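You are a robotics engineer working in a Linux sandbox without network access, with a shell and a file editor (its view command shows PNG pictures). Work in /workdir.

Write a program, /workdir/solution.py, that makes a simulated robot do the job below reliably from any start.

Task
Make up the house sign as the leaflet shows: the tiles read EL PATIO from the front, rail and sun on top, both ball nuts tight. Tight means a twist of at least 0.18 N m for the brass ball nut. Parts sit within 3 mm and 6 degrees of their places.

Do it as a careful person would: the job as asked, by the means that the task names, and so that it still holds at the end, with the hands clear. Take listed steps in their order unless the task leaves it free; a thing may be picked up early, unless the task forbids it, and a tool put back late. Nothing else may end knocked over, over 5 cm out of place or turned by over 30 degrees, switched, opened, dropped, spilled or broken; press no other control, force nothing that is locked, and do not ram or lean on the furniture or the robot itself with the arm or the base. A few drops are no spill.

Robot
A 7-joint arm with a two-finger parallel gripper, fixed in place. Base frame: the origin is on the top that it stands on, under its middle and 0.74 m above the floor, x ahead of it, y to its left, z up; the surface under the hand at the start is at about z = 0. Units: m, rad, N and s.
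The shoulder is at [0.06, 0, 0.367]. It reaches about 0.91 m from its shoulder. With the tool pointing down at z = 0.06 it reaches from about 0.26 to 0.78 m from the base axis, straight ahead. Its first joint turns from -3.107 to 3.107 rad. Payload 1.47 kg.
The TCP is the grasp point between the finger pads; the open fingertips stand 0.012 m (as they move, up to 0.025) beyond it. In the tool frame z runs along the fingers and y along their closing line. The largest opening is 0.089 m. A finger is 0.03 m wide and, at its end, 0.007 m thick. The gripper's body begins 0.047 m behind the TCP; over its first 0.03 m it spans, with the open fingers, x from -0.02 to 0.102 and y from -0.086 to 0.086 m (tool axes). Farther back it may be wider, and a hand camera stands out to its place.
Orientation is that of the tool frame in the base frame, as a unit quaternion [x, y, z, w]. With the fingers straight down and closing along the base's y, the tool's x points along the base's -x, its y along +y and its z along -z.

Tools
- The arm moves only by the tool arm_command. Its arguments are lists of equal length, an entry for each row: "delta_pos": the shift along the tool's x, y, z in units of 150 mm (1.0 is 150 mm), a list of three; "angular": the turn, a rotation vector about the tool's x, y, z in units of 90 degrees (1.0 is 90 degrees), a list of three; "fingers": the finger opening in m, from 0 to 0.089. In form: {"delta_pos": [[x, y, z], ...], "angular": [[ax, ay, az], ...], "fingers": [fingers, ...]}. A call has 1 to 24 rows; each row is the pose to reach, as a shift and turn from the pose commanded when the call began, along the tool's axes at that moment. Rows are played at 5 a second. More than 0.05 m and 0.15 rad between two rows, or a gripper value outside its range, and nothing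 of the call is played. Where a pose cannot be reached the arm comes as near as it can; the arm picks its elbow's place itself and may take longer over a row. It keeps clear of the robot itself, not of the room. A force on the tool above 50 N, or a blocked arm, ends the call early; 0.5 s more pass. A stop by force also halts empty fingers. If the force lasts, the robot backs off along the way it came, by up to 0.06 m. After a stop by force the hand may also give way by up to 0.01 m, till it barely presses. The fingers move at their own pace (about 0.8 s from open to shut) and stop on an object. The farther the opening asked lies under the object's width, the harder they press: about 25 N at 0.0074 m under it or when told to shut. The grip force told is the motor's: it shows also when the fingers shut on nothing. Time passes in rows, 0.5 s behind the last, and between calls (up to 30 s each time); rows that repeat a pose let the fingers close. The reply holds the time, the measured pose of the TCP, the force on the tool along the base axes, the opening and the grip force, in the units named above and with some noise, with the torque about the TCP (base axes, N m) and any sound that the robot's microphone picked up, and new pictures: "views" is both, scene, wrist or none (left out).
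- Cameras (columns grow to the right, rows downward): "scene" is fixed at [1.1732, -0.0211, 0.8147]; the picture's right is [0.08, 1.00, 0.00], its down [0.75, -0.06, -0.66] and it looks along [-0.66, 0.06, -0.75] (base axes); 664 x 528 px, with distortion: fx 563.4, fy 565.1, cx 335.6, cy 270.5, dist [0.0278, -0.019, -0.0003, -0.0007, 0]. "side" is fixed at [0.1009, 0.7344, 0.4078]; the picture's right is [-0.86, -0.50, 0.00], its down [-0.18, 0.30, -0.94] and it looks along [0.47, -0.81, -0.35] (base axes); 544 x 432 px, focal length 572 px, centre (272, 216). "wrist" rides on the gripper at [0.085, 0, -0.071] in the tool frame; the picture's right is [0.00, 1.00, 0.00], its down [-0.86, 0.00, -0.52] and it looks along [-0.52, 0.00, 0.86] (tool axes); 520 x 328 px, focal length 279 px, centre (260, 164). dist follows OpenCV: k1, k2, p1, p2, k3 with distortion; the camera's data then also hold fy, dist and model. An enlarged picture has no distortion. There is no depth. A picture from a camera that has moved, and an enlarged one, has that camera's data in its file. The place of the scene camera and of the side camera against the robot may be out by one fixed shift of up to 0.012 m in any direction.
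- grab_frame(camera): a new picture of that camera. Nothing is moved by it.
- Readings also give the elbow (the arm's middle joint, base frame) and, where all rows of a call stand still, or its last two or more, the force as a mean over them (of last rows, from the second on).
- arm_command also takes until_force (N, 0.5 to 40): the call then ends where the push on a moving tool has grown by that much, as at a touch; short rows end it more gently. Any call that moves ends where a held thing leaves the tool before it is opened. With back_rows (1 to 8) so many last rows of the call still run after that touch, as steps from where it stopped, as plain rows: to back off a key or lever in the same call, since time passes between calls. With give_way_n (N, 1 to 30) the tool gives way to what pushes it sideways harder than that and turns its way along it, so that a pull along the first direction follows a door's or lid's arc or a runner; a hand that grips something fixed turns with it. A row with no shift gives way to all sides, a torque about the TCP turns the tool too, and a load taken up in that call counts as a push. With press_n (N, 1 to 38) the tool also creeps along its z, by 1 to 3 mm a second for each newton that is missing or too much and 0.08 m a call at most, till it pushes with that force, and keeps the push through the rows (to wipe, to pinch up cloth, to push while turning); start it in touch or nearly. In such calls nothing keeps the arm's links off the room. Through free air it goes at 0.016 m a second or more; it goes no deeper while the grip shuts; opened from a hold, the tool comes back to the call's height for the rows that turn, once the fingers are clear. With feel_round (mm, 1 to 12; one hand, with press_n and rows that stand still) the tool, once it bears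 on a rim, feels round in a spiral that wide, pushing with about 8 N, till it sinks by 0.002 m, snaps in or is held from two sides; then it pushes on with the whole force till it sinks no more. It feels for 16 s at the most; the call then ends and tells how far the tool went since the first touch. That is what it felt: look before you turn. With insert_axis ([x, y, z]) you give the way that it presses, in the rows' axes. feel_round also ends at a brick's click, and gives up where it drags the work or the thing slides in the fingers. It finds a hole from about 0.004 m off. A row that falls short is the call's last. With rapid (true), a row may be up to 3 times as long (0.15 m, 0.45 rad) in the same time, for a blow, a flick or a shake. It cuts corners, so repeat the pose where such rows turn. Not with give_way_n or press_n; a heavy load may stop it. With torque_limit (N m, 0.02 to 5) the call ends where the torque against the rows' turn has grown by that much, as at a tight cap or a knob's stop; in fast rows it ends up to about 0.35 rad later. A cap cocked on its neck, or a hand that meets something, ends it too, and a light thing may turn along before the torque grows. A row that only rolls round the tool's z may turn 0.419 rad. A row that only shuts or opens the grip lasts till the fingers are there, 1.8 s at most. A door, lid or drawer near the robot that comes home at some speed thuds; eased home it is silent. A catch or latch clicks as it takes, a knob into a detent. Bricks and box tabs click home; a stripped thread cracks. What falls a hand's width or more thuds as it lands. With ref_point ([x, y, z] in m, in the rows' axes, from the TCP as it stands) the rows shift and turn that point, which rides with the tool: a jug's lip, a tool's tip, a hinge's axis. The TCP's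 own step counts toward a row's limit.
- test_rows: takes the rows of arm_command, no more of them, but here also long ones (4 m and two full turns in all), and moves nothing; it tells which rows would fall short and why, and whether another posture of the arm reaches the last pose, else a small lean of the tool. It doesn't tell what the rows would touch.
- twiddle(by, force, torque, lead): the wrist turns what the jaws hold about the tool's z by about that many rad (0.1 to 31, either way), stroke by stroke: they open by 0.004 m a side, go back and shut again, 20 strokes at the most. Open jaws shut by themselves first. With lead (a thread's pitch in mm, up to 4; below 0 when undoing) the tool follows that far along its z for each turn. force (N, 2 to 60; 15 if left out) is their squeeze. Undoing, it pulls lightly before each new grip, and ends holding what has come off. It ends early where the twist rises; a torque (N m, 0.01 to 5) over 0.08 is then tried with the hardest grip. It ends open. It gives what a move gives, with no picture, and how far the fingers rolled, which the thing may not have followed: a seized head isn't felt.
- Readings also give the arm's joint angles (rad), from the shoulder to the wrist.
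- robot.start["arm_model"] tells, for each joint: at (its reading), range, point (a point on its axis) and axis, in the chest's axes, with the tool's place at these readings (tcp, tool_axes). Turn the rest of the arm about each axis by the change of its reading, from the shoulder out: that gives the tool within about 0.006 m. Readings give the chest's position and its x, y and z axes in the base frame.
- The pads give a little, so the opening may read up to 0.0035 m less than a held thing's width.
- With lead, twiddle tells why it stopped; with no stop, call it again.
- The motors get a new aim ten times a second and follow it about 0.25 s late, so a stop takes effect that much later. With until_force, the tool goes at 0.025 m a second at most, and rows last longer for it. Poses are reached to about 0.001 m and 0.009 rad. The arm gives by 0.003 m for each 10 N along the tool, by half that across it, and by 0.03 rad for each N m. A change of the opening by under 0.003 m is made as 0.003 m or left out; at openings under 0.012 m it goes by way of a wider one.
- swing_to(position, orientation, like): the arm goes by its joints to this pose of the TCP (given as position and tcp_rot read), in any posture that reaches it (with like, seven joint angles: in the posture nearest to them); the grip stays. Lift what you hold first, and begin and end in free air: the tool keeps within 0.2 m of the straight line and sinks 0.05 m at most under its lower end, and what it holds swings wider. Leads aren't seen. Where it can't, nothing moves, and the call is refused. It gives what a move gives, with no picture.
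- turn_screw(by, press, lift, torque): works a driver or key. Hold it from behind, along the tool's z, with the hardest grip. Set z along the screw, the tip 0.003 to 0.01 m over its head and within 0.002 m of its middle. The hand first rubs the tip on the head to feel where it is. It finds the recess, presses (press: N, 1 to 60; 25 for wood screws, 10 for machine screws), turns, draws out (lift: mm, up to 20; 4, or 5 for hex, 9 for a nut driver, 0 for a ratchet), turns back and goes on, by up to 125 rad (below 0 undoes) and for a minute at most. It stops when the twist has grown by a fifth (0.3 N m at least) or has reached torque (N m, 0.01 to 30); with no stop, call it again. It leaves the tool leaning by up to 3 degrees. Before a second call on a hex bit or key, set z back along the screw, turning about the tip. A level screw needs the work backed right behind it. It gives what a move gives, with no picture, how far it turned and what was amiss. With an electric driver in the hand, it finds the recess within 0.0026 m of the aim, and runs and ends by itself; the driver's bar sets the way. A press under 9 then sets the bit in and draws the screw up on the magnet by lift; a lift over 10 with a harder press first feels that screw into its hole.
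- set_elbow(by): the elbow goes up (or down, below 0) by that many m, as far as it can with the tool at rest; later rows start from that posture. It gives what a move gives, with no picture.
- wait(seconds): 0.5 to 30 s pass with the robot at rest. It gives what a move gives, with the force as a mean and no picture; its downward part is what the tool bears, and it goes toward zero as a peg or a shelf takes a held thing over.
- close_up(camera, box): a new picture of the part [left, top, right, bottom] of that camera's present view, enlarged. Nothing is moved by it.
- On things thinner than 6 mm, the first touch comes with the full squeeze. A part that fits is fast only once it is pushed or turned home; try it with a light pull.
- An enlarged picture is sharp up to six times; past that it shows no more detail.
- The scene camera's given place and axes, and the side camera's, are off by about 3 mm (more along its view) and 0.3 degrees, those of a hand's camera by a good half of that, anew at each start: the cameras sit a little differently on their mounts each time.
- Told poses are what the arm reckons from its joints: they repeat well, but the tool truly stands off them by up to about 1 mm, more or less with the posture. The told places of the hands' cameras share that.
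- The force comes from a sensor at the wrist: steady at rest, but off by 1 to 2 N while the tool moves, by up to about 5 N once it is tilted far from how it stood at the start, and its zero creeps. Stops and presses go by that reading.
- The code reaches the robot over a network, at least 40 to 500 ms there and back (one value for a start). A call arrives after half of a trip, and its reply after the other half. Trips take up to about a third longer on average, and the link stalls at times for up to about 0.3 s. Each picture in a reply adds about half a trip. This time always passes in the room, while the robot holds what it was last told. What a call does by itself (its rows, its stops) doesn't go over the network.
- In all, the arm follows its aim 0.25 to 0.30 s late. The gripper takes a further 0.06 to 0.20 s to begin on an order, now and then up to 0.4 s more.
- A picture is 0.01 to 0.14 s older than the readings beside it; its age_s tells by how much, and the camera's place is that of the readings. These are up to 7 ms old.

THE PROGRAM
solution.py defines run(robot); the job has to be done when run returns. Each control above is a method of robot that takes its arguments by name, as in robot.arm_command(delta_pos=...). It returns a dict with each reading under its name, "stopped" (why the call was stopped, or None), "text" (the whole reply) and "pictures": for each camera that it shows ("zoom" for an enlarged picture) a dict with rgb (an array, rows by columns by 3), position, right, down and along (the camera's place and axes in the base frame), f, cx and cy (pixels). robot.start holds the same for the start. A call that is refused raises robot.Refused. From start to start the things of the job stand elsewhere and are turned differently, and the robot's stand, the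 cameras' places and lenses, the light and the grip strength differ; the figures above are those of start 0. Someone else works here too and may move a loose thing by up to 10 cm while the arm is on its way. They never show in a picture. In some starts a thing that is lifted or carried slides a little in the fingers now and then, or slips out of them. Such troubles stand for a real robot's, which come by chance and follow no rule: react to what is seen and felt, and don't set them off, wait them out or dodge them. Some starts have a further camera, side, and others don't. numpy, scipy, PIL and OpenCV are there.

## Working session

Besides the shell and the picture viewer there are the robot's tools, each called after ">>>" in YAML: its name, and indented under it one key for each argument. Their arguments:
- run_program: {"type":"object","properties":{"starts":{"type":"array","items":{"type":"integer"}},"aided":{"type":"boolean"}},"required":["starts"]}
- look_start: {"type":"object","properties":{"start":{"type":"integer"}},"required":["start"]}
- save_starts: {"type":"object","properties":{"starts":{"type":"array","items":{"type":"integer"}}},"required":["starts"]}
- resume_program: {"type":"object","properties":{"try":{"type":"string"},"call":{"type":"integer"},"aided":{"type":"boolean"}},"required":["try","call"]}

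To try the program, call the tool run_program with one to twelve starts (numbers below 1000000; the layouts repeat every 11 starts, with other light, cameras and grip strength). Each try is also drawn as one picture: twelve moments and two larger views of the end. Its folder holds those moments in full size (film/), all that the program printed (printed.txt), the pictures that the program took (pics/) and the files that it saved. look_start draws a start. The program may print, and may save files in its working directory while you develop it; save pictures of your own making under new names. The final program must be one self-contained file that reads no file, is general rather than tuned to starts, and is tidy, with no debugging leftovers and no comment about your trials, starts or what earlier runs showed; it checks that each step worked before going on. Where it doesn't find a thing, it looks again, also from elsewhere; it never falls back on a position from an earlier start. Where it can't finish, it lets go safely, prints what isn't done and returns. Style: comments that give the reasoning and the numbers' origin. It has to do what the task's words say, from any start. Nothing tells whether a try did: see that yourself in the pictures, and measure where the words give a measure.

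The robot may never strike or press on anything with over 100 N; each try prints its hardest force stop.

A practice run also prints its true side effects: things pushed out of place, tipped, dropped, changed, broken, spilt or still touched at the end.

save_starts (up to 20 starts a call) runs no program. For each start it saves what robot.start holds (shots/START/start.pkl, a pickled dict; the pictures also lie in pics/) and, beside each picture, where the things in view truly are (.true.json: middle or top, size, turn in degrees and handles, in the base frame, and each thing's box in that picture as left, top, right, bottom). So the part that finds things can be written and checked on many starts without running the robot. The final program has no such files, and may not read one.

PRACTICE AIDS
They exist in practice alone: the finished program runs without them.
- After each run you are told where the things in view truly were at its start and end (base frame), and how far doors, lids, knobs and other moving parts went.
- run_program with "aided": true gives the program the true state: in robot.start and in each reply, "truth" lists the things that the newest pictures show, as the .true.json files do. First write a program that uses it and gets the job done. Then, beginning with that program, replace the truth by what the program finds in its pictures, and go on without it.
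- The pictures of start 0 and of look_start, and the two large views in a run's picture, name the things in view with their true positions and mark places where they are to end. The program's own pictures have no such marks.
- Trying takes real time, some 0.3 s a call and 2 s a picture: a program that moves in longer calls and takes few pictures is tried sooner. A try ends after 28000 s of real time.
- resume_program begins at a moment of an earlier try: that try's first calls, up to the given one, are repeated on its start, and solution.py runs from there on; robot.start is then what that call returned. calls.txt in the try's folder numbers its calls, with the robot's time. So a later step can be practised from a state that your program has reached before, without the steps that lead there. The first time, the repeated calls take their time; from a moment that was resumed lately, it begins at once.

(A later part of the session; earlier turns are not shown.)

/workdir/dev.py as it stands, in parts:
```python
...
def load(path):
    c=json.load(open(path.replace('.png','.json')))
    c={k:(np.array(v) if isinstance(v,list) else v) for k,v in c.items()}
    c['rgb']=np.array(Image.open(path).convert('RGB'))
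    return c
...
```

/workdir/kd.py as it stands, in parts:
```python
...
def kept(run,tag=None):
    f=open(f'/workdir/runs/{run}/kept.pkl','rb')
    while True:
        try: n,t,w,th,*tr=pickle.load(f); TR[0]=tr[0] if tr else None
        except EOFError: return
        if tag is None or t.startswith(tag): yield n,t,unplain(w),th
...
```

```bash
cd /workdir && cat src/c_vision.py src/c_search.py src/e_reading.py
```

```text
# --------------------------------------------------------------------------------------
# Pictures and outline fitting
# --------------------------------------------------------------------------------------

# Colours are taken relative to the table's green in the same picture, which removes
# exposure and colour cast. So measured, (red, green, blue) is about (1, 1, 1) for the
# table, (0.4, 0.33, 0.4) for black iron, (0.9, 0.55, 0.5) for wood, (1.5, 0.9, 0.8) for
# the tiles' bare clay and (1.0, 0.7, 0.4) for brass. Each material below is a map from 0
# to 1, with its ramp set between the material and what may lie beside it.

def relative_colour(rgb):
    colour = cv2.GaussianBlur(rgb.astype(np.float32) + 1, (0, 0), 0.8)
    coarse = cv2.blur(colour, (7, 7))[::4, ::4].reshape(-1, 3)
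    coarse = coarse[coarse[:, 1] > 0.6 * np.median(coarse[:, 1])]
    greenness = np.log(coarse[:, 1] / np.maximum(coarse[:, 0], 0.9 * coarse[:, 2]))
    table = coarse[greenness > np.percentile(greenness, 93) - 0.07]
    return colour / np.median(table, axis=0)


def ramp(value, nothing, full):
    return np.clip((value - nothing) / (full - nothing), 0, 1)


def sombre(red, green, blue):
    """Iron, wood, clay or brass against the table, even where the table lies in shadow."""
    return ramp(2.5 * green - 1.5 * np.maximum(red, blue), 0.95, 0.22)


def iron(red, green, blue):
    return ramp(green, 0.62, 0.42) * ramp((red + blue) / green, 2.1, 2.25) * ramp(red / blue, 1.5, 1.25)


def not_table(red, green, blue):
    return ramp(np.maximum(red, blue) - green, 0.06, 0.22)


def brass(red, green, blue):
    return ramp(blue / green, 0.80, 0.66) * ramp(red / green, 1.1, 1.25)


def wood(red, green, blue):
    """Wood and clay, which differ only in brightness."""
    return ramp(red / green, 1.25, 1.45) * ramp(blue / green, 0.66, 0.78) * ramp(blue / green, 1.1, 1.0)


# The next three are left unclipped, so that an edge lies just where they fall most steeply.

def ruddy(red, green, blue):
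    return 2.2 * (1 - green / red)


def golden(red, green, blue):
    return 2.0 * (1 - blue / red)


def glowing(red, green, blue):
    """The bare top of a tile against its stand."""
    return (2 * red - green) / 1.3


def clay(red, green, blue):
    return ramp(2 * red - green, 1.3, 1.8)


def steel(red, green, blue):
    return ramp(np.minimum(red, blue), 0.5, 1.3)


def paper(red, green, blue):
    return ramp(np.minimum(red, blue) / green, 1.02, 1.07) * ramp(green, 0.6, 0.8)


WEAKEST_EDGE = 0.2        # step in a material's map over four pixels


class View:
    """An undistorted picture and its camera; x runs right, y down and z along the view."""

    def __init__(self, picture, told, correction, tool, opening):
        self.rgb = picture["rgb"]
        self.colour = relative_colour(self.rgb)
        self.f = picture["f"]
        self.middle = np.array([picture["cx"], picture["cy"]]) - 0.5    # in array indices
        self.size = np.array(self.rgb.shape[1::-1])
        self.told, self.pose, self.tool = told, told @ correction, tool
        self.hidden = placed(tool, finger_shape(opening))

    def project(self, points, pose=None):
        """Pixels and depths of points."""
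        pose = self.pose if pose is None else pose
        local = (points - pose[:3, 3]) @ pose[:3, :3]
        depth = np.maximum(local[..., 2], 0.004)
        return self.middle + self.f * local[..., :2] / depth[..., None], depth

    def map(self, material):
        return material(*cv2.split(self.colour))

    def shows(self, pixels, border=2):
        return np.all((pixels >= border) & (pixels <= self.size - 1 - border), axis=-1)

    def hull(self, solid):
        """Indices and pixels of a solid's outline, and the outward normals of its sides."""
        pixels = self.project(solid)[0]
        index = cv2.convexHull(pixels.astype(np.float32), returnPoints=False)[:, 0]
        corners = pixels[index]
        sides = np.roll(corners, -1, axis=0) - corners
        normals = sides[:, ::-1] * [1, -1] / (np.linalg.norm(sides, axis=1)[:, None] + 1e-9)
        return index, corners, normals

    def cover(self, solids):
        """Mask of the pixels that the solids cover."""
        mask = np.zeros(self.rgb.shape[:2], np.uint8)
        for solid in solids:
            corners = np.clip(self.hull(solid)[1], -2e4, 2e4)
            cv2.fillConvexPoly(mask, np.round(corners * 8).astype(np.int32), 1, shift=3)
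        return mask


def sample(image, pixels):
    """Bilinear values of an image at a grid of pixels."""
    pixels = pixels.astype(np.float32)
    return cv2.remap(image, pixels[..., 0], pixels[..., 1], cv2.INTER_LINEAR,
                     borderMode=cv2.BORDER_REPLICATE)


def within(hull, pixels, margin=0.0):
    _, corners, normals = hull
    return (pixels @ normals.T - np.sum(corners * normals, axis=1)).max(axis=1) < margin


def outline(view, solids, blockers, spacing=5):
    """Points on the joint outline of convex solids, leaving out what blockers overlap.

    A point is given by two vertices and its share of the way between them, so that it
    moves with the model. Returns these, and the point's outward normal in the picture.
    """
    hulls = [view.hull(solid) for solid in solids]
    others = [view.hull(solid) for solid in list(blockers) + view.hidden]
    found, offset = [], 0
    for solid, hull in zip(solids, hulls):
        index, corners, normals = hull
        after = np.roll(index, -1)
        lengths = np.linalg.norm(np.roll(corners, -1, axis=0) - corners, axis=1)
        ends = np.cumsum(lengths)
        way = np.arange(spacing / 2, min(ends[-1], 2e4), spacing)
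        side = np.searchsorted(ends, way)
        share = 1 - (ends[side] - way) / lengths[side]
        points = solid[index[side]] * (1 - share[:, None]) + solid[after[side]] * share[:, None]
        pixels = view.project(points)[0]
        free = view.shows(pixels, 4)
        for other in hulls:
            if other is not hull:
                free &= ~within(other, pixels + 2 * normals[side])
        for other in others:
            free &= ~within(other, pixels, 4)
        found.append(np.column_stack([index[side] + offset, after[side] + offset, share,
                                      normals[side]])[free])
        offset += len(solid)
    found = np.vstack(found)
    return found[:, 0].astype(int), found[:, 1].astype(int), found[:, 2:3], found[:, 3:]


def nearest_edges(image, pixels, normals, reach):
    """How many pixels along each normal the image falls most steeply, and by how much."""
    half = int(np.ceil(reach.max())) + 4
    steps = np.arange(-half, half + 1)
    profiles = sample(image, pixels[:, None] + steps[None, :, None] * normals[:, None])
    fall = profiles[:, :-4] - profiles[:, 4:]
    steps = steps[2:-2]
    liking = fall * np.exp(-0.5 * (steps / reach[:, None]) ** 2) * (np.abs(steps) <= reach[:, None])
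    liking = liking[:, 1:-1] * (fall[:, 1:-1] >= np.maximum(fall[:, :-2], fall[:, 2:]))
    rows, best = np.arange(len(fall)), np.argmax(liking, axis=1) + 1
    before, peak, after = (fall[rows, best + k] for k in (-1, 0, 1))
    bend = np.minimum(before + after - 2 * peak, -1e-6)      # a parabola finds the peak between pixels
    return steps[best] + np.clip(0.5 * (before - after) / bend, -1, 1), peak * (liking.max(axis=1) > 0)


def fit_outline(views, model, leeway, material, reach, blockers=(), camera=None):
    """Fit a model's outline to the edges in the views, searching ever more narrowly.

    model(values, view) gives the solids; the values start at zero and are expected within
    their leeway. camera(values, view) may give the camera's pose. Returns the values and
    the share of the outline that then lies on an edge, short sides counting like long ones.
    """
    leeway = np.array(leeway, float)
    values = np.zeros(len(leeway))
    images = [cv2.GaussianBlur(view.map(material), (0, 0), 1.2) for view in views]

    def pixels_of(trial, view, first, second, share):
        vertices = np.vstack(model(trial, view))
        points = vertices[first] * (1 - share) + vertices[second] * share
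        return view.project(points, camera(trial, view) if camera else None)

    agreement = 0.0
    for width in np.geomspace(reach, 0.0008, 7):
        misses, slopes, scales, votes, total = [], [], [], [], 0.0
        for view, image in zip(views, images):
            if camera:
                view.pose = camera(values, view)
            *points, normals = outline(view, model(values, view), blockers)
            if len(normals) == 0:
                continue
            pixels, depth = pixels_of(values, view, *points)
            size = depth / view.f
            miss, strength = nearest_edges(image, pixels, normals, np.clip(width / size, 2.5, 90))
            good = strength > WEAKEST_EDGE
            slope = [np.sum((pixels_of(values + step, view, *points)[0] - pixels) * normals, axis=1)
                     for step in np.diag(leeway * 1e-3)]
            misses.append((miss * size)[good])
            slopes.append((np.array(slope).T * size[:, None] * 1e3)[good])
            scales.append(np.maximum(size, width / 3)[good])
            vote = 1 / (np.sum(normals @ normals.T > 0.9, axis=1) + 5)
            votes.append(vote[good])
            total += vote.sum()
        if sum(map(len, misses)) < 12:
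            return values, 0.0
        miss, slope, scale = np.concatenate(misses), np.vstack(slopes), np.concatenate(scales)
        step = np.zeros(len(values))
        for _ in range(8):       # least squares with Cauchy weights, so that stray edges count little
            weight = 1 / (scale ** 2 + (miss - slope @ step) ** 2)
            weighted = slope.T * weight
            step = np.linalg.solve(weighted @ slope + np.eye(len(step)),
                                   weighted @ miss - values / leeway)
        values = values + step * leeway
        agreement = np.concatenate(votes) @ (np.abs(miss - slope @ step) < scale + 0.0003) / total
    return values, agreement


# --------------------------------------------------------------------------------------
# Coarse search: a thing's plan is slid and turned over level slices of the pictures
# --------------------------------------------------------------------------------------

CELL = 0.003


def flanks(x, y):
    """A rectangle (ranges or half widths, as for box) and its mirror images in x and y."""
    return [box(x, y, 0) * [sx, sy, 1] for sx in (-1, 1) for sy in (-1, 1)]


def surround(x, y, near=0.010, far=0.022):
    return flanks((x + near, x + far), y + far) + flanks(x + far, (y + near, y + far))


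def tile_tops(sign):
    return [carry(slot, box(0.015, 0.004, 0)) * [1, sign, 1] for slot in SLOTS]


# A plan is a list of layers: material, height, weight, and where that material should be
# (or, with a negative weight, should not be). A perfect match scores about 1.
FRAME_PLAN = [(iron, 0.025, 0.5, flanks(0.205, 0.008)),
              (iron, 0.010, 0.5, flanks(about(0.15, 0.012), (0.02, 0.042))),
              (iron, 0.010, -0.7, flanks(0.12, (0.03, 0.05)))]
RAIL_PLAN = [(iron, 0.012, 1.0, flanks(0.213, 0.009)), (iron, 0.012, -0.7, flanks(0.2, (0.022, 0.035))),
             (iron, 0.012, -0.2, flanks((0.22, 0.245), 0.009))]
EMPTY_STAND_PLAN = [(wood, 0.010, 1.0, flanks(0.076, 0.060)), (wood, 0.010, -1.0, surround(0.078, 0.063))]
TILE_STAND_PLAN = EMPTY_STAND_PLAN + [(clay, 0.087, 0.4, tile_tops(1)), (clay, 0.087, -0.4, tile_tops(-1))]
SUN_PLAN = [(wood, 0.010, 0.6, flanks(0.028, 0.023)), (wood, 0.010, -0.6, surround(0.030, 0.025)),
            (brass, 0.048, 0.6, flanks(0.022, 0.003)), (brass, 0.048, -0.4, flanks(0.02, (0.010, 0.018)))]
NUT_PLAN = [(brass, BALL_MIDDLE, 1.0, flanks(0.008, 0.008)),
            (brass, BALL_MIDDLE, -1.0, surround(0.012, 0.012)),
            (wood, BALL_MIDDLE, -0.5, surround(0.012, 0.012))]
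LEAFLET_PLAN = [(paper, 0.0, 0.4, [box(0.2, (LEAFLET_FOOT + 0.003, LEAFLET_FOOT + 0.03), 0)]),
                (paper, 0.0, -0.4, [box(0.2, (LEAFLET_FOOT - 0.03, LEAFLET_FOOT - 0.003), 0)]),
                (paper, LEAFLET_HEIGHT / 2, 0.6, [box(0.205, (-0.06, 0.0), 0)]),
                (paper, LEAFLET_HEIGHT / 2, -0.6, flanks((0.215, 0.24), 0.04))]


def search(views, plan, region, yaws, known):
    """The best place for a plan in a region (x and y ranges), as a score and a pose.

    What the known solids or the fingers cover in a picture is left out of it.
    """
    half = int(max(np.linalg.norm(patch[:, :2], axis=1).max()
                   for layer in plan for patch in layer[3]) / CELL) + 2
    xs, ys = (np.arange(low - half * CELL, high + half * CELL, CELL) for low, high in region)
    grid = np.stack(np.meshgrid(xs, ys, 0.0), axis=-1)[:, :, 0]
    open_parts = [1 - cv2.dilate(view.cover(list(known) + view.hidden), np.ones((3, 3))) for view in views]
    slices = {}
    for material, height, _, _ in plan:
        if (material, height) not in slices:
            total, seen = 0.0, 0.0
            for view, open_part in zip(views, open_parts):
                pixels = view.project(grid + height * UP)[0]
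                usable = sample(open_part, pixels) * view.shows(pixels)
                total, seen = total + usable * sample(view.map(material), pixels), seen + usable
            slices[material, height] = (total / np.maximum(seen, 1)).astype(np.float32)

    best = np.full((len(ys) - 2 * half, len(xs) - 2 * half), -np.inf)
    best_yaw = np.zeros(best.shape)
    for yaw in yaws:
        kernels = dict.fromkeys(slices, 0.0)
        for material, height, weight, patches in plan:
            mask = np.zeros((2 * half + 1, 2 * half + 1), np.uint8)
            for patch in placed(turn(z=yaw), patches):
                corners = cv2.convexHull(np.round((patch[:, :2] / CELL + half) * 16).astype(np.int32))
                cv2.fillConvexPoly(mask, corners, 1, shift=4)
            kernels[material, height] += weight * mask / mask.sum()
        score = sum(cv2.matchTemplate(slices[key], kernel.astype(np.float32), cv2.TM_CCORR)
                    for key, kernel in kernels.items())
        best_yaw[score > best] = yaw
        best = np.maximum(best, score)

    row, column = np.unravel_index(np.argmax(best), best.shape)
    return best[row, column], on_table(xs[column + half], ys[row + half], best_yaw[row, column])


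def fit_on_table(views, shape, pose, material, reach, blockers=(), turning=0.1):
    """Refine where a thing stands; returns its pose and the outline's agreement."""
    def moved(values):
        return pose @ on_table(*values)

    values, agreement = fit_outline(views, lambda values, _: placed(moved(values), shape),
                                    [reach, reach, turning], material, reach, blockers)
    return moved(values), agreement


# --------------------------------------------------------------------------------------
# Reading the tiles
# --------------------------------------------------------------------------------------

# Each motif is a list of brush strokes: colour, width and path, in mm from the middle of
# the tile's foot as seen from the front.
BLUE, YELLOW, RED, GREEN = (0.2, 0.22, 0.55), (0.95, 0.8, 0.15), (0.85, 0.25, 0.15), (0.25, 0.5, 0.25)
MOTIFS = {
    "E": [(BLUE, 5, [(7, 56), (-4, 56), (-4, 21), (7, 21)]), (BLUE, 5, [(-4, 39), (5, 39)])],
    "L": [(BLUE, 5, [(-4, 56), (-4, 21), (7, 21)])],
    "P": [(BLUE, 5, [(-6, 21), (-6, 56), (3, 56), (8, 51), (8, 42), (3, 37), (-6, 37)])],
    "A": [(BLUE, 5, [(-8, 21), (0, 56), (8, 21)]), (BLUE, 5, [(-5, 30), (5, 30)])],
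    "T": [(BLUE, 5, [(-7, 56), (7, 56)]), (BLUE, 5, [(0, 56), (0, 21)])],
    "I": [(BLUE, 5, [(0, 21), (0, 56)])],
    "O": [(BLUE, 5, [(-3, 21), (3, 21), (7, 26), (7, 51), (3, 56), (-3, 56), (-7, 51), (-7, 26), (-3, 21)])],
    "lemon": [(YELLOW, 22, [(0, 28), (0, 34)]), (GREEN, 7, [(-9, 51), (9, 51)])],
    "flower": [(RED, 26, [(0, 38), (0, 38)]), (YELLOW, 8, [(0, 38), (0, 38)])],
}


def painted(strokes):
    """A motif on white, a pixel to the millimetre, from x = -13 to 13 and z = 17 to 62."""
    image = np.ones((46, 27, 3), np.float32)
    for colour, width, path in strokes:
        cv2.polylines(image, [np.array(path, np.int32) + [13, -17]], False, colour, width)
    return cv2.GaussianBlur(image, (0, 0), 1.0)


def face_of(view, tile):
    """The tile's face as if seen squarely, with a margin for error all round the motif."""
    grid = np.stack(np.meshgrid(np.arange(-16, 17), -4.0, np.arange(12, 68), indexing="ij"), axis=-1)
    face = sample(view.rgb.astype(np.float32), view.project(carry(tile.pose, grid[:, 0].swapaxes(0, 1) / 1000))[0])
    return face / np.percentile(face, 85, axis=(0, 1)).astype(np.float32)


def likeness(face, motif):
    return cv2.matchTemplate(face, painted(MOTIFS[motif]), cv2.TM_CCOEFF_NORMED).max()
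```

```bash
cd /workdir && cat src/z_dev.py build.py ed.py kd.py off.py lg.sh t_p3.py; ls runs | tail -30; nproc; free -g
```

```text
# ---- development only ----
import pickle as _pickle, time as _time, traceback as _traceback
np.set_printoptions(precision=4, suppress=True, linewidth=200)
_log = open("log.txt", "w")
_count = [0, 0]
_t0 = _time.time()
def log(*words):
    print(*[round(float(w), 4) if isinstance(w, (float, np.floating)) else w for w in words], file=_log, flush=True)
def _plain(x):
    if isinstance(x, View):
        return dict(view=True, jpg=cv2.imencode(".png", x.rgb)[1], f=x.f, middle=x.middle, told=x.told, pose=x.pose, tool=x.tool, opening=x.opening)
    if isinstance(x, (list, tuple)):
        return [_plain(y) for y in x]
    return x
_kept = open("kept.pkl", "wb")
def keep(tag, what):
    _count[0] += 1
    log("keep", _count[0], tag)
    _pickle.dump((_count[0], tag, _plain(what), [(t.name, t.pose, getattr(t.holder, "name", "hand" if t.holder else None)) for t in _job[0].bench.things], _truth[0]), _kept); _kept.flush()
_job = []
_truth = [None]
_init = Job.__init__
def _job_init(self, robot):
    _job.append(self); _init(self, robot)
Job.__init__ = _job_init
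_view_init = View.__init__
def _vinit(self, picture, told, correction, tool, opening):
    _view_init(self, picture, told, correction, tool, opening); self.opening = opening
View.__init__ = _vinit
_refine = Bench.refine
def _refine2(self, thing, views, *a, **k):
    if len(views) < 3: keep("refine " + thing.name, (views, thing.pose))
    return _refine(self, thing, views, *a, **k)
Bench.refine = _refine2
def _mid(m): return carry(m.pose, (m.bounds[0] + m.bounds[1]) / 2)
def _same(mine, true):
    if mine.endswith("tile"): return true.endswith("tile") and (mine == "tile" or true.replace("letter ", "") == mine.lower())
    return {"rail": "top rail", "nut": "brass ball nut", "sun": "sun crest", "tile stand": "tile stand", "leaflet": "house sign leaflet"}.get(mine) == true
class _Robot:
    def __init__(self, robot):
        self._r = robot; self.start = robot.start; self.Refused = robot.Refused
    def __getattr__(self, name):
        def call(**k):
            r = getattr(self._r, name)(**k)
            _count[1] += 1
            if r.get("truth") is not None and name in ("grab_frame", "close_up"):
                tr = r["truth"]; tr = tr["things"] if isinstance(tr, dict) else tr
                _truth[0] = tr
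                for t in tr:
                    if "centre" not in t: continue
                    mine = [(np.linalg.norm(_mid(m) - t["centre"]), m) for m in _job[0].bench.things if _same(m.name, t["name"])]
                    if mine:
                        d, m = min(mine, key=lambda p: p[0]); held = m.holder is _job[0].hand
                        if held or d > 0.004 or t.get("tilt", 0) > 2:
                            e = t["centre"] - _mid(m)
                            log("   TRUE", "HELD" if held else "OFF", t["name"], t["centre"], "err", (e @ (_job[0].hand.pose if held else m.pose)[:3, :3] * 1000).round(1), "yaw", t["yaw"], round(heading(m.pose) / DEG), "tilt", t.get("tilt"))
            if "position" in r and name != "wait":
                extra = {a: b for a, b in k.items() if a not in ("delta_pos", "angular", "fingers", "position", "orientation", "like")}
                log(f"  [{_count[1]}] {name[:5]} t{r['t']} n{len(k.get('fingers', []))}", extra or "", r["position"], "F", r["force"], "M", r["ft_torque"], "o", r["opening"], "q", r["joint angles"], r["stopped"] or "")
                lines = [l for l in r["text"].split("\n") if l.split(":")[0] not in ("t", "position", "tcp_rot", "force", "ft_torque", "opening", "grip_force", "joint angles", "elbow", "chest position", "chest axes")]
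                if lines: log("     TEXT", " | ".join(lines))
            return r
        return call
_run = run
def run(robot):
    try:
        _run(_Robot(robot))
    except Exception:
        log(_traceback.format_exc()); print(_traceback.format_exc().strip().split("\n")[-1][-110:])
        try:
            _Robot(robot).wait(seconds=2); _Robot(robot).grab_frame(camera="scene"); _Robot(robot).grab_frame(camera="wrist")
        except Exception: pass
    print("real", round(_time.time() - _t0), "cpu", round(_time.process_time()), "calls", _count[1])
import sys,re
final='final' in sys.argv
names=['a_head','b_shapes','c_vision','c_search','d_arm','e_reading','f_bench','g_job']
parts=[open(f'/workdir/src/{n}.py').read().strip('\n') for n in names]
if final:
    parts=['\n'.join(l for l in p.split('\n') if not l.rstrip().endswith('# dev')) for p in parts]
else:
    parts.append(open('/workdir/src/z_dev.py').read().strip('\n'))
    parts+=[open(a).read() for a in sys.argv[1:]]
open('/workdir/solution.py','w').write('\n\n\n'.join(parts)+'\n')
compile(open('/workdir/solution.py').read(),'solution.py','exec')
def sub(f,a,b):
    f='/workdir/src/'+f+'.py'; s=open(f).read(); assert s.count(a)==1,(f,a,s.count(a)); open(f,'w').write(s.replace(a,b))
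def span(f,a,b,new):
    f='/workdir/src/'+f+'.py'; s=open(f).read(); i=s.index(a); j=s.index(b,i) if b else len(s); open(f,'w').write(s[:i]+new+s[j:])
from dev import *
V=src('a_head','b_shapes','c_vision','c_search','d_arm','e_reading','f_bench','g_job'); V['log']=lambda *a:None; V['keep']=lambda *a:None
globals().update(V)
def unplain(x):
    if isinstance(x,dict) and x.get('view'):
        v=View(dict(rgb=cv2.imdecode(x['jpg'],1),f=x['f'],cx=x['middle'][0]+.5,cy=x['middle'][1]+.5),x['told'],inverse(x['told'])@x['pose'],x['tool'],x['opening']); v.opening=x['opening']; return v
    if isinstance(x,list): return [unplain(y) for y in x]
    return x
SHAPES=dict(plinth=PLINTH,sun=SUN,**{k:v.shape for k,v in KINDS.items()})
TR=[None]
def kept(run,tag=None):
    f=open(f'/workdir/runs/{run}/kept.pkl','rb')
    while True:
        try: n,t,w,th,*tr=pickle.load(f); TR[0]=tr[0] if tr else None
        except EOFError: return
        if tag is None or t.startswith(tag): yield n,t,unplain(w),th
def things(th): return [Thing(n,SHAPES.get(n,TILE),p) for n,p,h in th]
def draw(items,out='pics/m1.png',scale=1.0,cols=3,gamma=0.7):
    "items: (view, solids, blockers[, text])"
    def d(k,im):
        v,S,B=items[k][:3]
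        if S:
            a,b,t,n=outline(v,S,B); X=np.vstack(S); px=v.project(X[a]*(1-t)+X[b]*t)[0]
            for p in (px+0.5)*scale-0.5: cv2.circle(im,(int(p[0]*8),int(p[1]*8)),5,(255,0,255),-1,cv2.LINE_AA,3)
        if len(items[k])>3: cv2.putText(im,items[k][3],(5,14),0,0.5,(255,255,0),1)
    show([i[0].rgb for i in items],out,scale,gamma,cols,0,d)
from kd import *
class FakeRobot:
    def __init__(s,st): s.start=pickle.load(open(f'/workdir/shots/{st%11}/start.pkl','rb'))
def jobat(run,th):
    job=Job(FakeRobot(int(run.split('start')[1]))); T=things(th); job.bench.things=T
    for t,(n,p,h) in zip(T,th):
        if h and h!='hand':
            H=min([x for x in T if x.name==h],key=lambda x:np.linalg.norm(x.position-t.position)); t.seat(H,inverse(H.pose)@p)
    return job
def last(run,tag=None): return list(kept(run,tag))[-1]
def why(job,part,tool,opening):
    j=job.hand.arm.solve(tool)
    if j is None: return 'reach'
    balls=np.vstack([moved_spheres(tool,np.vstack([HAND_SPHERES,finger_spheres(round(opening,3))])),job.hand.arm.limb_spheres(j)])
    d,n=min([(t.clearance(balls),t.name) for t in job.bench.besides(part)]+[(np.min(balls[:,2]-balls[:,3]),'table')]); return f'{n} {d*1000:.1f}'
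#!/bin/bash
# lg.sh run [from-regex] : compact log
awk "/${2:-.}/{f=1} f" /workdir/runs/$1/log.txt | sed "s/joints allow a turn about the tool's z of: \[[-0-9., ]*\]\( | \)\?//; s/mean force: \[[-0-9., ]*\]\( | \)\?//; s/: the force on the tool changed by as much.*/ TOUCH/" | grep -v '^ *TEXT *$' | grep -v 'TEXT stopped in row [0-9]* TOUCH' | grep -v '^keep' | cut -c1-${3:-260}
from off import *
import time
for run in [f'010_start{k}' for k in range(11,22)]:
    K=[k for k in kept(run,'face')]; job=jobat(run,K[-1][3]); b=job.bench; fr,=b.named('frame'); tiles=b.named('tile')
    st=b.named('tile stand'); far=max(st,key=lambda s:s.position[0]); near=min(st,key=lambda s:s.position[0])
    names=dict(zip(['L','A','O','lem1','I'],[min(tiles,key=lambda t:gap(t.pose,far.pose@s)[0]) for s in SLOTS])); names.update(zip(['P','lem2','E','T','fl'],[min(tiles,key=lambda t:gap(t.pose,near.pose@s)[0]) for s in SLOTS]))
    out=[]; t0=time.time()
    def desc(p):
        if p is None: return 'NONE'
        g=p[0]; z=g.pose[:3,2]; return f"{np.arcsin(np.hypot(*z[:2]))/DEG*np.sign(z@(g.pose[:3,0]*[1,1,0])):.0f}/{(g.pose@shift(z=finger_tip(g.width)-PAD_SPOT))[2,3]*1000:.0f}"
    for n,pk in zip(['lem1','E','L','fl','P','A','T','I','O','lem2'],POCKETS):
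        out.append(n+' '+desc(job.plan(names[n],[Seat(fr,pk,0)]))); names[n].seat(fr,pk)
    rail,=b.named('rail'); out.append('rail '+desc(job.plan(rail,[Seat(fr,shift(z=POST_TOP),0)]))); rail.seat(fr,shift(z=POST_TOP))
    for x,nut in zip(POSTS,sorted(b.named('nut'),key=lambda n:-n.position[0])):
        s=shift(x,0,STUD_TOP-.008); out.append('nut '+desc(job.plan(nut,[Seat(fr,s@turn(z=y*DEG),0) for y in range(0,360,30)]))); nut.seat(fr,s)
    out.append('sun '+desc(job.plan(b.named('sun')[0],[Seat(rail,SOCKET,0),Seat(rail,SOCKET@HALF_TURN,0)])))
    print(run[4:],round(time.time()-t0),' '.join(out))
007_start2
007_start3
007_start4
007_start5
008_start0
009_start0
009_start9
010_start11
010_start12
010_start13
010_start14
010_start15
010_start16
010_start17
010_start18
010_start19
010_start20
010_start21
011_start22
011_start23
011_start24
011_start25
011_start26
011_start27
011_start28
011_start29
011_start30
011_start31
011_start32
011_start37
2
               total        used        free      shared  buff/cache   available
Mem:               3           0           3           0           0           3
Swap:              0           0           0
```

```bash
cd /workdir && for r in runs/011_*; do echo "== $r"; grep -E "^(again|slid|park)|TRUE OFF" $r/log.txt | cut -c1-170 | awk '!s[$1 $2 $3 $4 $5 $6]++' | head -14; done
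```

```text
== runs/011_start22
slid 5.0994
slid 1.0997
== runs/011_start23
slid 1.2006
== runs/011_start24
   TRUE OFF house sign leaflet [0.285, -0.247, 0.133] err [ 3.2 -2.7  0.5] yaw 137.0 137 tilt 0
park O tile
== runs/011_start25
   TRUE OFF letter e tile [0.244, 0.295, 0.05] err [-4.8 -1.7  0.5] yaw 142.0 143 tilt 0
   TRUE OFF flower tile [0.209, 0.209, 0.05] err [-4.2 -2.1  0.5] yaw 142.0 143 tilt 0
   TRUE OFF letter p tile [0.323, 0.234, 0.05] err [-4.6 -1.1  0.5] yaw 142.0 143 tilt 0
   TRUE OFF letter t tile [0.248, 0.178, 0.05] err [-4.  -1.1  0.5] yaw 142.0 143 tilt 0
   TRUE OFF lemon tile [0.284, 0.265, 0.05] err [-4.8 -2.1  0.5] yaw 142.0 143 tilt 0
   TRUE OFF tile stand [0.256, 0.229, 0.013] err [-4.4 -1.5  0. ] yaw 142.0 143 tilt 0
== runs/011_start26
   TRUE OFF house sign leaflet [0.277, -0.273, 0.133] err [ 4.6 -2.9  0.5] yaw 130.0 130 tilt 0
== runs/011_start27
== runs/011_start28
== runs/011_start29
   TRUE OFF house sign leaflet [0.254, -0.306, 0.133] err [ 0.8 -4.3  0.5] yaw 124.0 125 tilt 0
== runs/011_start30
   TRUE OFF letter a tile [0.677, -0.3, 0.05] err [-2.8 -2.8  0.5] yaw 150.0 150 tilt 0
   TRUE OFF house sign leaflet [0.264, -0.377, 0.133] err [-2.7 -3.7  0.5] yaw 133.0 134 tilt 0
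== runs/011_start31
slid 4.9077
slid 5.1999
slid 3.907
slid 20.401
== runs/011_start32
   TRUE OFF letter e tile [0.246, 0.235, 0.05] err [-3.   4.9  0.5] yaw 158.0 158 tilt 0
   TRUE OFF letter l tile [0.816, -0.259, 0.05] err [1.6 4.  0.5] yaw 151.0 151 tilt 0
   TRUE OFF flower tile [0.235, 0.143, 0.05] err [-2.4  4.3  0.5] yaw 158.0 158 tilt 0
   TRUE OFF letter p tile [0.339, 0.198, 0.05] err [-3.1  4.2  0.5] yaw 158.0 158 tilt 0
   TRUE OFF letter a tile [0.773, -0.235, 0.05] err [0.8 3.9 0.5] yaw 151.0 151 tilt 0
   TRUE OFF letter t tile [0.282, 0.124, 0.05] err [-3.1  4.2  0.5] yaw 158.0 158 tilt 0
   TRUE OFF lemon tile [0.292, 0.217, 0.05] err [-2.4  4.3  0.5] yaw 158.0 158 tilt 0
   TRUE OFF top rail [0.68, -0.043, 0.016] err [-0.5  4.3  0. ] yaw -46.0 135 tilt 0
   TRUE OFF sun crest [0.254, -0.085, 0.044] err [-1.8  3.7  0.5] yaw 135.0 136 tilt 0
   TRUE OFF brass ball nut [0.333, -0.024, 0.022] err [-0.9 -4.4  0.5] yaw 153.0 1 tilt 0
   TRUE OFF tile stand [0.275, 0.175, 0.013] err [-2.4  4.6  0. ] yaw 158.0 158 tilt 0
slid -0.3014
slid 4.7734
slid 5.0003
== runs/011_start37
```

```bash
cd /workdir && tail -150 runs/011_start31/log.txt | grep -E "^(feel|attempt|slid|grip|twiddled)|TRUE" | cut -c1-200 | head -80
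```

```text
attempt 3 0
feel nut [-3.5408  0.5197  8.0997] [-0.2 -0.2  0.9]
feel nut [-3.6822  0.5199  8.0997] [ 0.2 -0.4  0.7]
attempt -3 0
feel nut [2.1797 0.8031 8.0003] [-0.2  0.2  0.7]
feel nut [2.6751 1.0143 8.0003] [-0.3  0.5  0.9]
attempt 0 2
feel nut [-0.2995 -1.6675  8.1003] [-0.3 -0.1  0.5]
feel nut [-0.2995 -1.6675  8.1003] [-0.6 -0.1  0.9]
attempt 0 -2
feel nut [-0.434   2.2926  8.0003] [-0.4  0.1  0.9]
feel nut [-0.0801  2.5041  8.0003] [-0.3  0.   1. ]
attempt 6 0
feel nut [-6.7308  0.2529  8.2003] [-0.5  0.1  0.8]
feel nut [-6.5889  0.5355  8.2003] [ 0.2 -0.3  0.6]
attempt -6 0
feel nut [5.6439 0.4435 8.0003] [-0.2  0.   1. ]
feel nut [5.3241 0.3289 7.9998] [-0.1  0.1  1. ]
attempt 3 2
feel nut [-3.3399 -1.5915  8.2003] [-0.5  0.1  0.7]
feel nut [-3.1982 -1.4503  8.2003] [-0.1 -0.1  0.7]
attempt -3 -2
feel nut [2.6778 2.57   8.1003] [-0.6  0.   0.9]
feel nut [2.4655 2.4996 8.1003] [-0.6  0.   1.1]
attempt 3 -2
feel nut [-3.544   3.0051  8.1003] [-0.1  0.1  0.7]
feel nut [-3.8271  2.8641  8.1003] [-0.2  0.1  0.7]
attempt -3 2
feel nut [ 2.53   -1.1067  8.0003] [-0.3  0.   0.7]
feel nut [ 2.1364 -1.3099  7.9995] [-0.1  0.   0.7]
attempt 9 0
feel nut [-9.1367  0.8048  7.9995] [-0.3 -0.3  0.7]
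feel nut [-9.349   0.7344  7.9995] [ 0.1 -0.3  0.8]
attempt -9 0
feel nut [8.1166 0.7747 7.9995] [-0.4  0.3  0.9]
feel nut [8.1169 0.9161 7.9995] [-0.5  0.4  1.1]
   TRUE HELD brass ball nut [0.66, -0.236, 0.135] err [-8.2 -1.1  8.5] yaw -163.0 135 tilt 0
   TRUE HELD brass ball nut [0.66, -0.236, 0.135] err [-8.2 -1.1  8.5] yaw -163.0 135 tilt 0
```

```bash
cd /workdir && ./lg.sh 011_start31 "grip nut" 230 | grep -v "^ *TEXT" | head -60
```

```text
grip nut [3.1416 0.     0.    ] [0.     0.     0.0378] 0.028
  [308] arm_c t570.3 n2  [0.5174, -0.0908, 0.1682] F [0.1, 0.2, -0.2] M [-0.01, 0.02, -0.01] o 0.0888 q [-0.188, 0.239, -0.009, 2.246, 0.005, 0.66, 0.583] 
travel 0.0 0.0 0.02 [ 0.5677 -0.2839  0.1478] [-0.5092  0.5952  0.      1.7557 -0.0001  0.7907 -0.4951]
  [309] swing t572.5 n0  [0.5674, -0.2844, 0.1474] F [-0.3, 0.1, -0.2] M [-0.02, -0.04, -0.02] o 0.0888 q [-0.52, 0.593, 0.009, 1.759, -0.003, 0.785, -0.496] 
refine nut 0.989 [ 0.5683 -0.2835  0.    ] 2.0425
  [312] arm_c t575.8 n2  [0.5674, -0.2841, 0.1477] F [-0.2, 0.1, -0.3] M [0.0, -0.03, -0.01] o 0.0416 q [-0.518, 0.592, 0.009, 1.761, -0.003, 0.784, -0.494] 
  [313] arm_c t576.8 n1  [0.5689, -0.283, 0.1478] F [0.0, -0.1, -0.1] M [0.02, 0.0, -0.01] o 0.0416 q [-0.525, 0.593, 0.019, 1.758, -0.012, 0.785, -0.539] 
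  [314] arm_c t582.0 n11 {'until_force': 6} [0.5683, -0.2836, 0.0378] F [-0.2, 0.1, -0.3] M [0.0, -0.02, 0.0] o 0.0416 q [-0.522, 0.827, 0.014, 1.728, -0.014, 0.583, -0.538] 
  [315] arm_c t583.5 n2  [0.5683, -0.2836, 0.038] F [-0.1, -0.1, 0.1] M [-0.01, -0.02, 0.0] o 0.0275 q [-0.522, 0.827, 0.014, 1.728, -0.014, 0.583, -0.538] 
   TRUE HELD brass ball nut [0.567, -0.284, 0.022] err [-1.4  0.4 -0.3] yaw 68.0 2 tilt 0
  [318] arm_c t586.7 n5  [0.5683, -0.283, 0.0578] F [0.0, 0.1, -1.0] M [0.02, 0.01, -0.01] o 0.0243 q [-0.522, 0.778, 0.014, 1.745, -0.014, 0.614, -0.538] 
  [319] arm_c t588.4 n5  [0.5678, -0.283, 0.1471] F [-0.1, 0.1, -1.0] M [0.0, -0.02, 0.0] o 0.024 q [-0.52, 0.597, 0.014, 1.754, -0.01, 0.794, -0.539] 
travel 0.0 0.0 0.02 [ 0.6614 -0.2345  0.2618] [-0.3719  0.6721  0.0003  1.2784  0.0015  1.1949 -2.7303]
  [320] swing t592.0 n0  [0.6614, -0.2348, 0.2615] F [-0.3, 0.0, -0.8] M [0.01, -0.03, -0.01] o 0.024 q [-0.391, 0.672, 0.026, 1.279, -0.016, 1.194, -2.721] 
   TRUE HELD brass ball nut [0.662, -0.237, 0.226] err [-2.3 -1.5 19.7] yaw -162.0 135 tilt 1
  [323] arm_c t597.8 n9 {'until_force': 4} [0.6605, -0.2345, 0.1714] F [-2.9, 0.3, -0.3] M [0.03, 0.02, -0.01] o 0.0235 q [-0.396, 0.766, 0.033, 1.386, -0.026, 0.995, -2.714] 
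attempt 0 0
  [324] arm_c t599.3 n24 {'until_force': 4} [0.6605, -0.2345, 0.1714] F [-3.3, 0.9, 0.9] M [0.05, 0.04, -0.01] o 0.0235 q [-0.396, 0.766, 0.033, 1.384, -0.026, 0.997, -2.714] stopped in row 4 TOUCH
feel nut [ 0.6927  0.5915 19.6   ] [-0.4  0.6  1.2]
  [325] arm_c t600.2 n1  [0.6606, -0.2347, 0.1729] F [-2.1, 0.5, -2.7] M [0.01, 0.03, -0.01] o 0.0227 q [-0.398, 0.766, 0.035, 1.382, -0.026, 1.0, -2.714] 
  [326] arm_c t601.4 n1 {'until_force': 4} [0.6639, -0.2352, 0.1803] F [0.0, -0.1, -0.1] M [0.01, 0.0, -0.02] o 0.0 q [-0.398, 0.759, 0.035, 1.374, -0.026, 1.004, -2.712] stopped in row 1: the held thing left the tool; the command
attempt 0 6.5
  [327] arm_c t603.0 n24 {'until_force': 4} [0.6639, -0.2354, 0.1802] F [-0.2, 0.1, 0.5] M [-0.01, 0.03, -0.01] o 0.0 q [-0.398, 0.761, 0.035, 1.372, -0.028, 1.007, -2.712] stopped in row 4 TOUCH
feel nut [-2.6305 -1.2862 28.401 ] [-0.2  0.2  0.6]
slid 20.401
  [328] arm_c t603.9 n1  [0.6637, -0.2354, 0.1847] F [0.0, 0.2, -0.2] M [-0.01, 0.01, 0.0] o 0.0 q [-0.398, 0.752, 0.037, 1.372, -0.028, 1.012, -2.712] 
  [329] arm_c t604.8 n1 {'until_force': 4} [0.6617, -0.2349, 0.1842] F [0.1, -0.1, -0.3] M [0.03, 0.01, -0.01] o 0.0 q [-0.398, 0.754, 0.037, 1.37, -0.028, 1.023, -2.712] 
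attempt 0 0
  [330] arm_c t607.2 n18 {'until_force': 4} [0.6616, -0.2351, 0.1802] F [-0.4, 0.3, 0.7] M [-0.02, 0.0, -0.01] o 0.0 q [-0.4, 0.759, 0.037, 1.372, -0.03, 1.016, -2.71] stopped in row 8 TOUCH
feel nut [-0.2958  0.4538  8.0003] [-0.5  0.4  1. ]
  [331] arm_c t608.8 n15 {'until_force': 4} [0.6617, -0.2351, 0.1802] F [-0.4, 0.0, 0.8] M [0.01, -0.01, -0.01] o 0.0 q [-0.4, 0.759, 0.038, 1.372, -0.03, 1.016, -2.71] stopped in row 5 TOUCH
feel nut [-0.3666  0.3832  8.0003] [-0.5  0.1  1.1]
  [332] arm_c t609.7 n1  [0.6616, -0.2349, 0.1842] F [0.1, 0.0, -0.1] M [0.01, 0.02, -0.01] o 0.0 q [-0.4, 0.752, 0.038, 1.37, -0.03, 1.023, -2.71] 
  [333] arm_c t610.6 n1 {'until_force': 4} [0.6632, -0.238, 0.1845] F [-0.1, 0.2, -0.2] M [-0.04, -0.01, -0.01] o 0.0 q [-0.403, 0.761, 0.038, 1.354, -0.03, 1.03, -2.714] 
attempt 3 0
  [334] arm_c t613.0 n18 {'until_force': 4} [0.6637, -0.2375, 0.1803] F [-0.3, 0.0, 0.7] M [0.02, -0.01, -0.01] o 0.0 q [-0.403, 0.77, 0.038, 1.354, -0.031, 1.023, -2.714] stopped in row 8 TOUCH
feel nut [-3.5408  0.5197  8.0997] [-0.2 -0.2  0.9]
  [335] arm_c t614.7 n15 {'until_force': 4} [0.6638, -0.2376, 0.1803] F [0.1, -0.2, 0.5] M [0.02, -0.01, -0.02] o 0.0 q [-0.403, 0.77, 0.04, 1.353, -0.031, 1.023, -2.712] stopped in row 5 TOUCH
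feel nut [-3.6822  0.5199  8.0997] [ 0.2 -0.4  0.7]
  [336] arm_c t615.6 n1  [0.6634, -0.2376, 0.1845] F [-0.2, 0.0, -0.1] M [-0.01, -0.02, 0.0] o 0.0 q [-0.403, 0.763, 0.04, 1.353, -0.031, 1.03, -2.712] 
  [337] arm_c t616.6 n1 {'until_force': 4} [0.6591, -0.2328, 0.1845] F [0.0, -0.1, -0.1] M [0.01, 0.01, -0.01] o 0.0 q [-0.401, 0.74, 0.042, 1.391, -0.031, 1.014, -2.707] 
attempt -3 0
  [338] arm_c t619.0 n18 {'until_force': 4} [0.6596, -0.2336, 0.1802] F [-0.2, 0.1, 0.6] M [-0.01, 0.02, -0.01] o 0.0 q [-0.401, 0.749, 0.042, 1.388, -0.033, 1.009, -2.707] stopped in row 8 TOUCH
feel nut [2.1797 0.8031 8.0003] [-0.2  0.2  0.7]
  [339] arm_c t620.4 n14 {'until_force': 4} [0.6591, -0.2334, 0.1802] F [-0.3, 0.4, 0.8] M [-0.03, 0.01, 0.0] o 0.0 q [-0.403, 0.747, 0.044, 1.391, -0.033, 1.007, -2.707] stopped in row 4 TOUCH
feel nut [2.6751 1.0143 8.0003] [-0.3  0.5  0.9]
  [340] arm_c t621.4 n1  [0.659, -0.2333, 0.1847] F [-0.2, -0.1, -0.2] M [0.0, -0.01, -0.01] o 0.0 q [-0.403, 0.742, 0.044, 1.389, -0.033, 1.016, -2.707] 
  [341] arm_c t622.3 n1 {'until_force': 4} [0.6622, -0.233, 0.1838] F [0.0, 0.1, -0.1] M [-0.02, 0.0, -0.02] o 0.0 q [-0.401, 0.754, 0.044, 1.37, -0.035, 1.023, -2.705] 
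attempt 0 2
  [342] arm_c t624.7 n18 {'until_force': 4} [0.6631, -0.2336, 0.1803] F [-0.3, 0.0, 0.4] M [-0.01, 0.01, -0.02] o 0.0 q [-0.401, 0.763, 0.045, 1.367, -0.035, 1.019, -2.705] stopped in row 8 TOUCH
feel nut [-0.2995 -1.6675  8.1003] [-0.3 -0.1  0.5]
  [343] arm_c t626.3 n15 {'until_force': 4} [0.6631, -0.2336, 0.1803] F [-0.6, 0.0, 0.8] M [0.0, -0.01, -0.01] o 0.0 q [-0.401, 0.763, 0.045, 1.367, -0.037, 1.019, -2.705] stopped in row 5 TOUCH
feel nut [-0.2995 -1.6675  8.1003] [-0.6 -0.1  0.9]
  [344] arm_c t627.2 n1  [0.663, -0.2334, 0.1843] F [-0.2, -0.1, -0.1] M [0.0, -0.02, -0.02] o 0.0 q [-0.403, 0.756, 0.047, 1.365, -0.037, 1.026, -2.705] 
  [345] arm_c t628.2 n1 {'until_force': 4} [0.6599, -0.2364, 0.1842] F [0.0, 0.2, -0.1] M [-0.04, 0.01, 0.0] o 0.0 q [-0.408, 0.749, 0.045, 1.377, -0.035, 1.019, -2.71] 
attempt 0 -2
  [346] arm_c t630.5 n18 {'until_force': 4} [0.6604, -0.2365, 0.1802] F [-0.4, 0.3, 0.8] M [-0.03, 0.0, -0.02] o 0.0 q [-0.41, 0.757, 0.047, 1.375, -0.037, 1.014, -2.71] stopped in row 8 TOUCH
feel nut [-0.434   2.2926  8.0003] [-0.4  0.1  0.9]
  [347] arm_c t632.0 n14 {'until_force': 4} [0.66, -0.2364, 0.1802] F [-0.3, 0.2, 0.9] M [-0.01, 0.0, -0.01] o 0.0 q [-0.41, 0.756, 0.047, 1.379, -0.037, 1.014, -2.71] stopped in row 4 TOUCH
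feel nut [-0.0801  2.5041  8.0003] [-0.3  0.   1. ]
```

```bash
cd /workdir && cat > t_mv.py <<'E'
import glob,re,json,sys,numpy as np
from kd import *
for r in sorted(glob.glob('runs/0[1-9]*_start*')):
    run=r.split('/')[1]
    if len(sys.argv)>1 and not run.startswith(tuple(sys.argv[1:])): continue
    st=int(run.split('start')[1])
    tr=[]
    for f in glob.glob(f'shots/{st%11}/**/*.true.json',recursive=True):
        j=json.load(open(f)); tr+= j['things'] if isinstance(j,dict) else j
    try: K=list(kept(run,'face'))
    except Exception as e: print(run,e); continue
    if not K: print(run,'no faces'); continue
    th=K[-1][3]; out=[]
    for n,p,h in th:
        nm={"rail": "top rail", "nut": "brass ball nut", "sun": "sun crest", "tile stand": "tile stand", "leaflet": "house sign leaflet"}.get(n)
        c=[np.array(t['centre'][:2]) for t in tr if t['name']==nm and 'centre' in t]
        if c:
            d=min(np.linalg.norm(x-p[:2,3]) for x in c)
            if d>0.006: out.append(f'{n} {d*1000:.0f}')
    print(run,out)
E
python3 t_mv.py
```

```text
010_start11 ['tile stand 578']
010_start12 []
010_start13 []
010_start14 ['tile stand 626']
010_start15 ['tile stand 662']
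010_start16 []
010_start17 []
010_start18 []
010_start19 []
010_start20 ['tile stand 641']
010_start21 ['tile stand 655']
011_start22 ['tile stand 577']
011_start23 []
011_start24 []
011_start25 ['tile stand 627']
011_start26 ['tile stand 662']
011_start27 []
011_start28 []
011_start29 []
011_start30 []
011_start31 ['tile stand 640']
011_start32 ['tile stand 654']
011_start37 ['tile stand 662']
```

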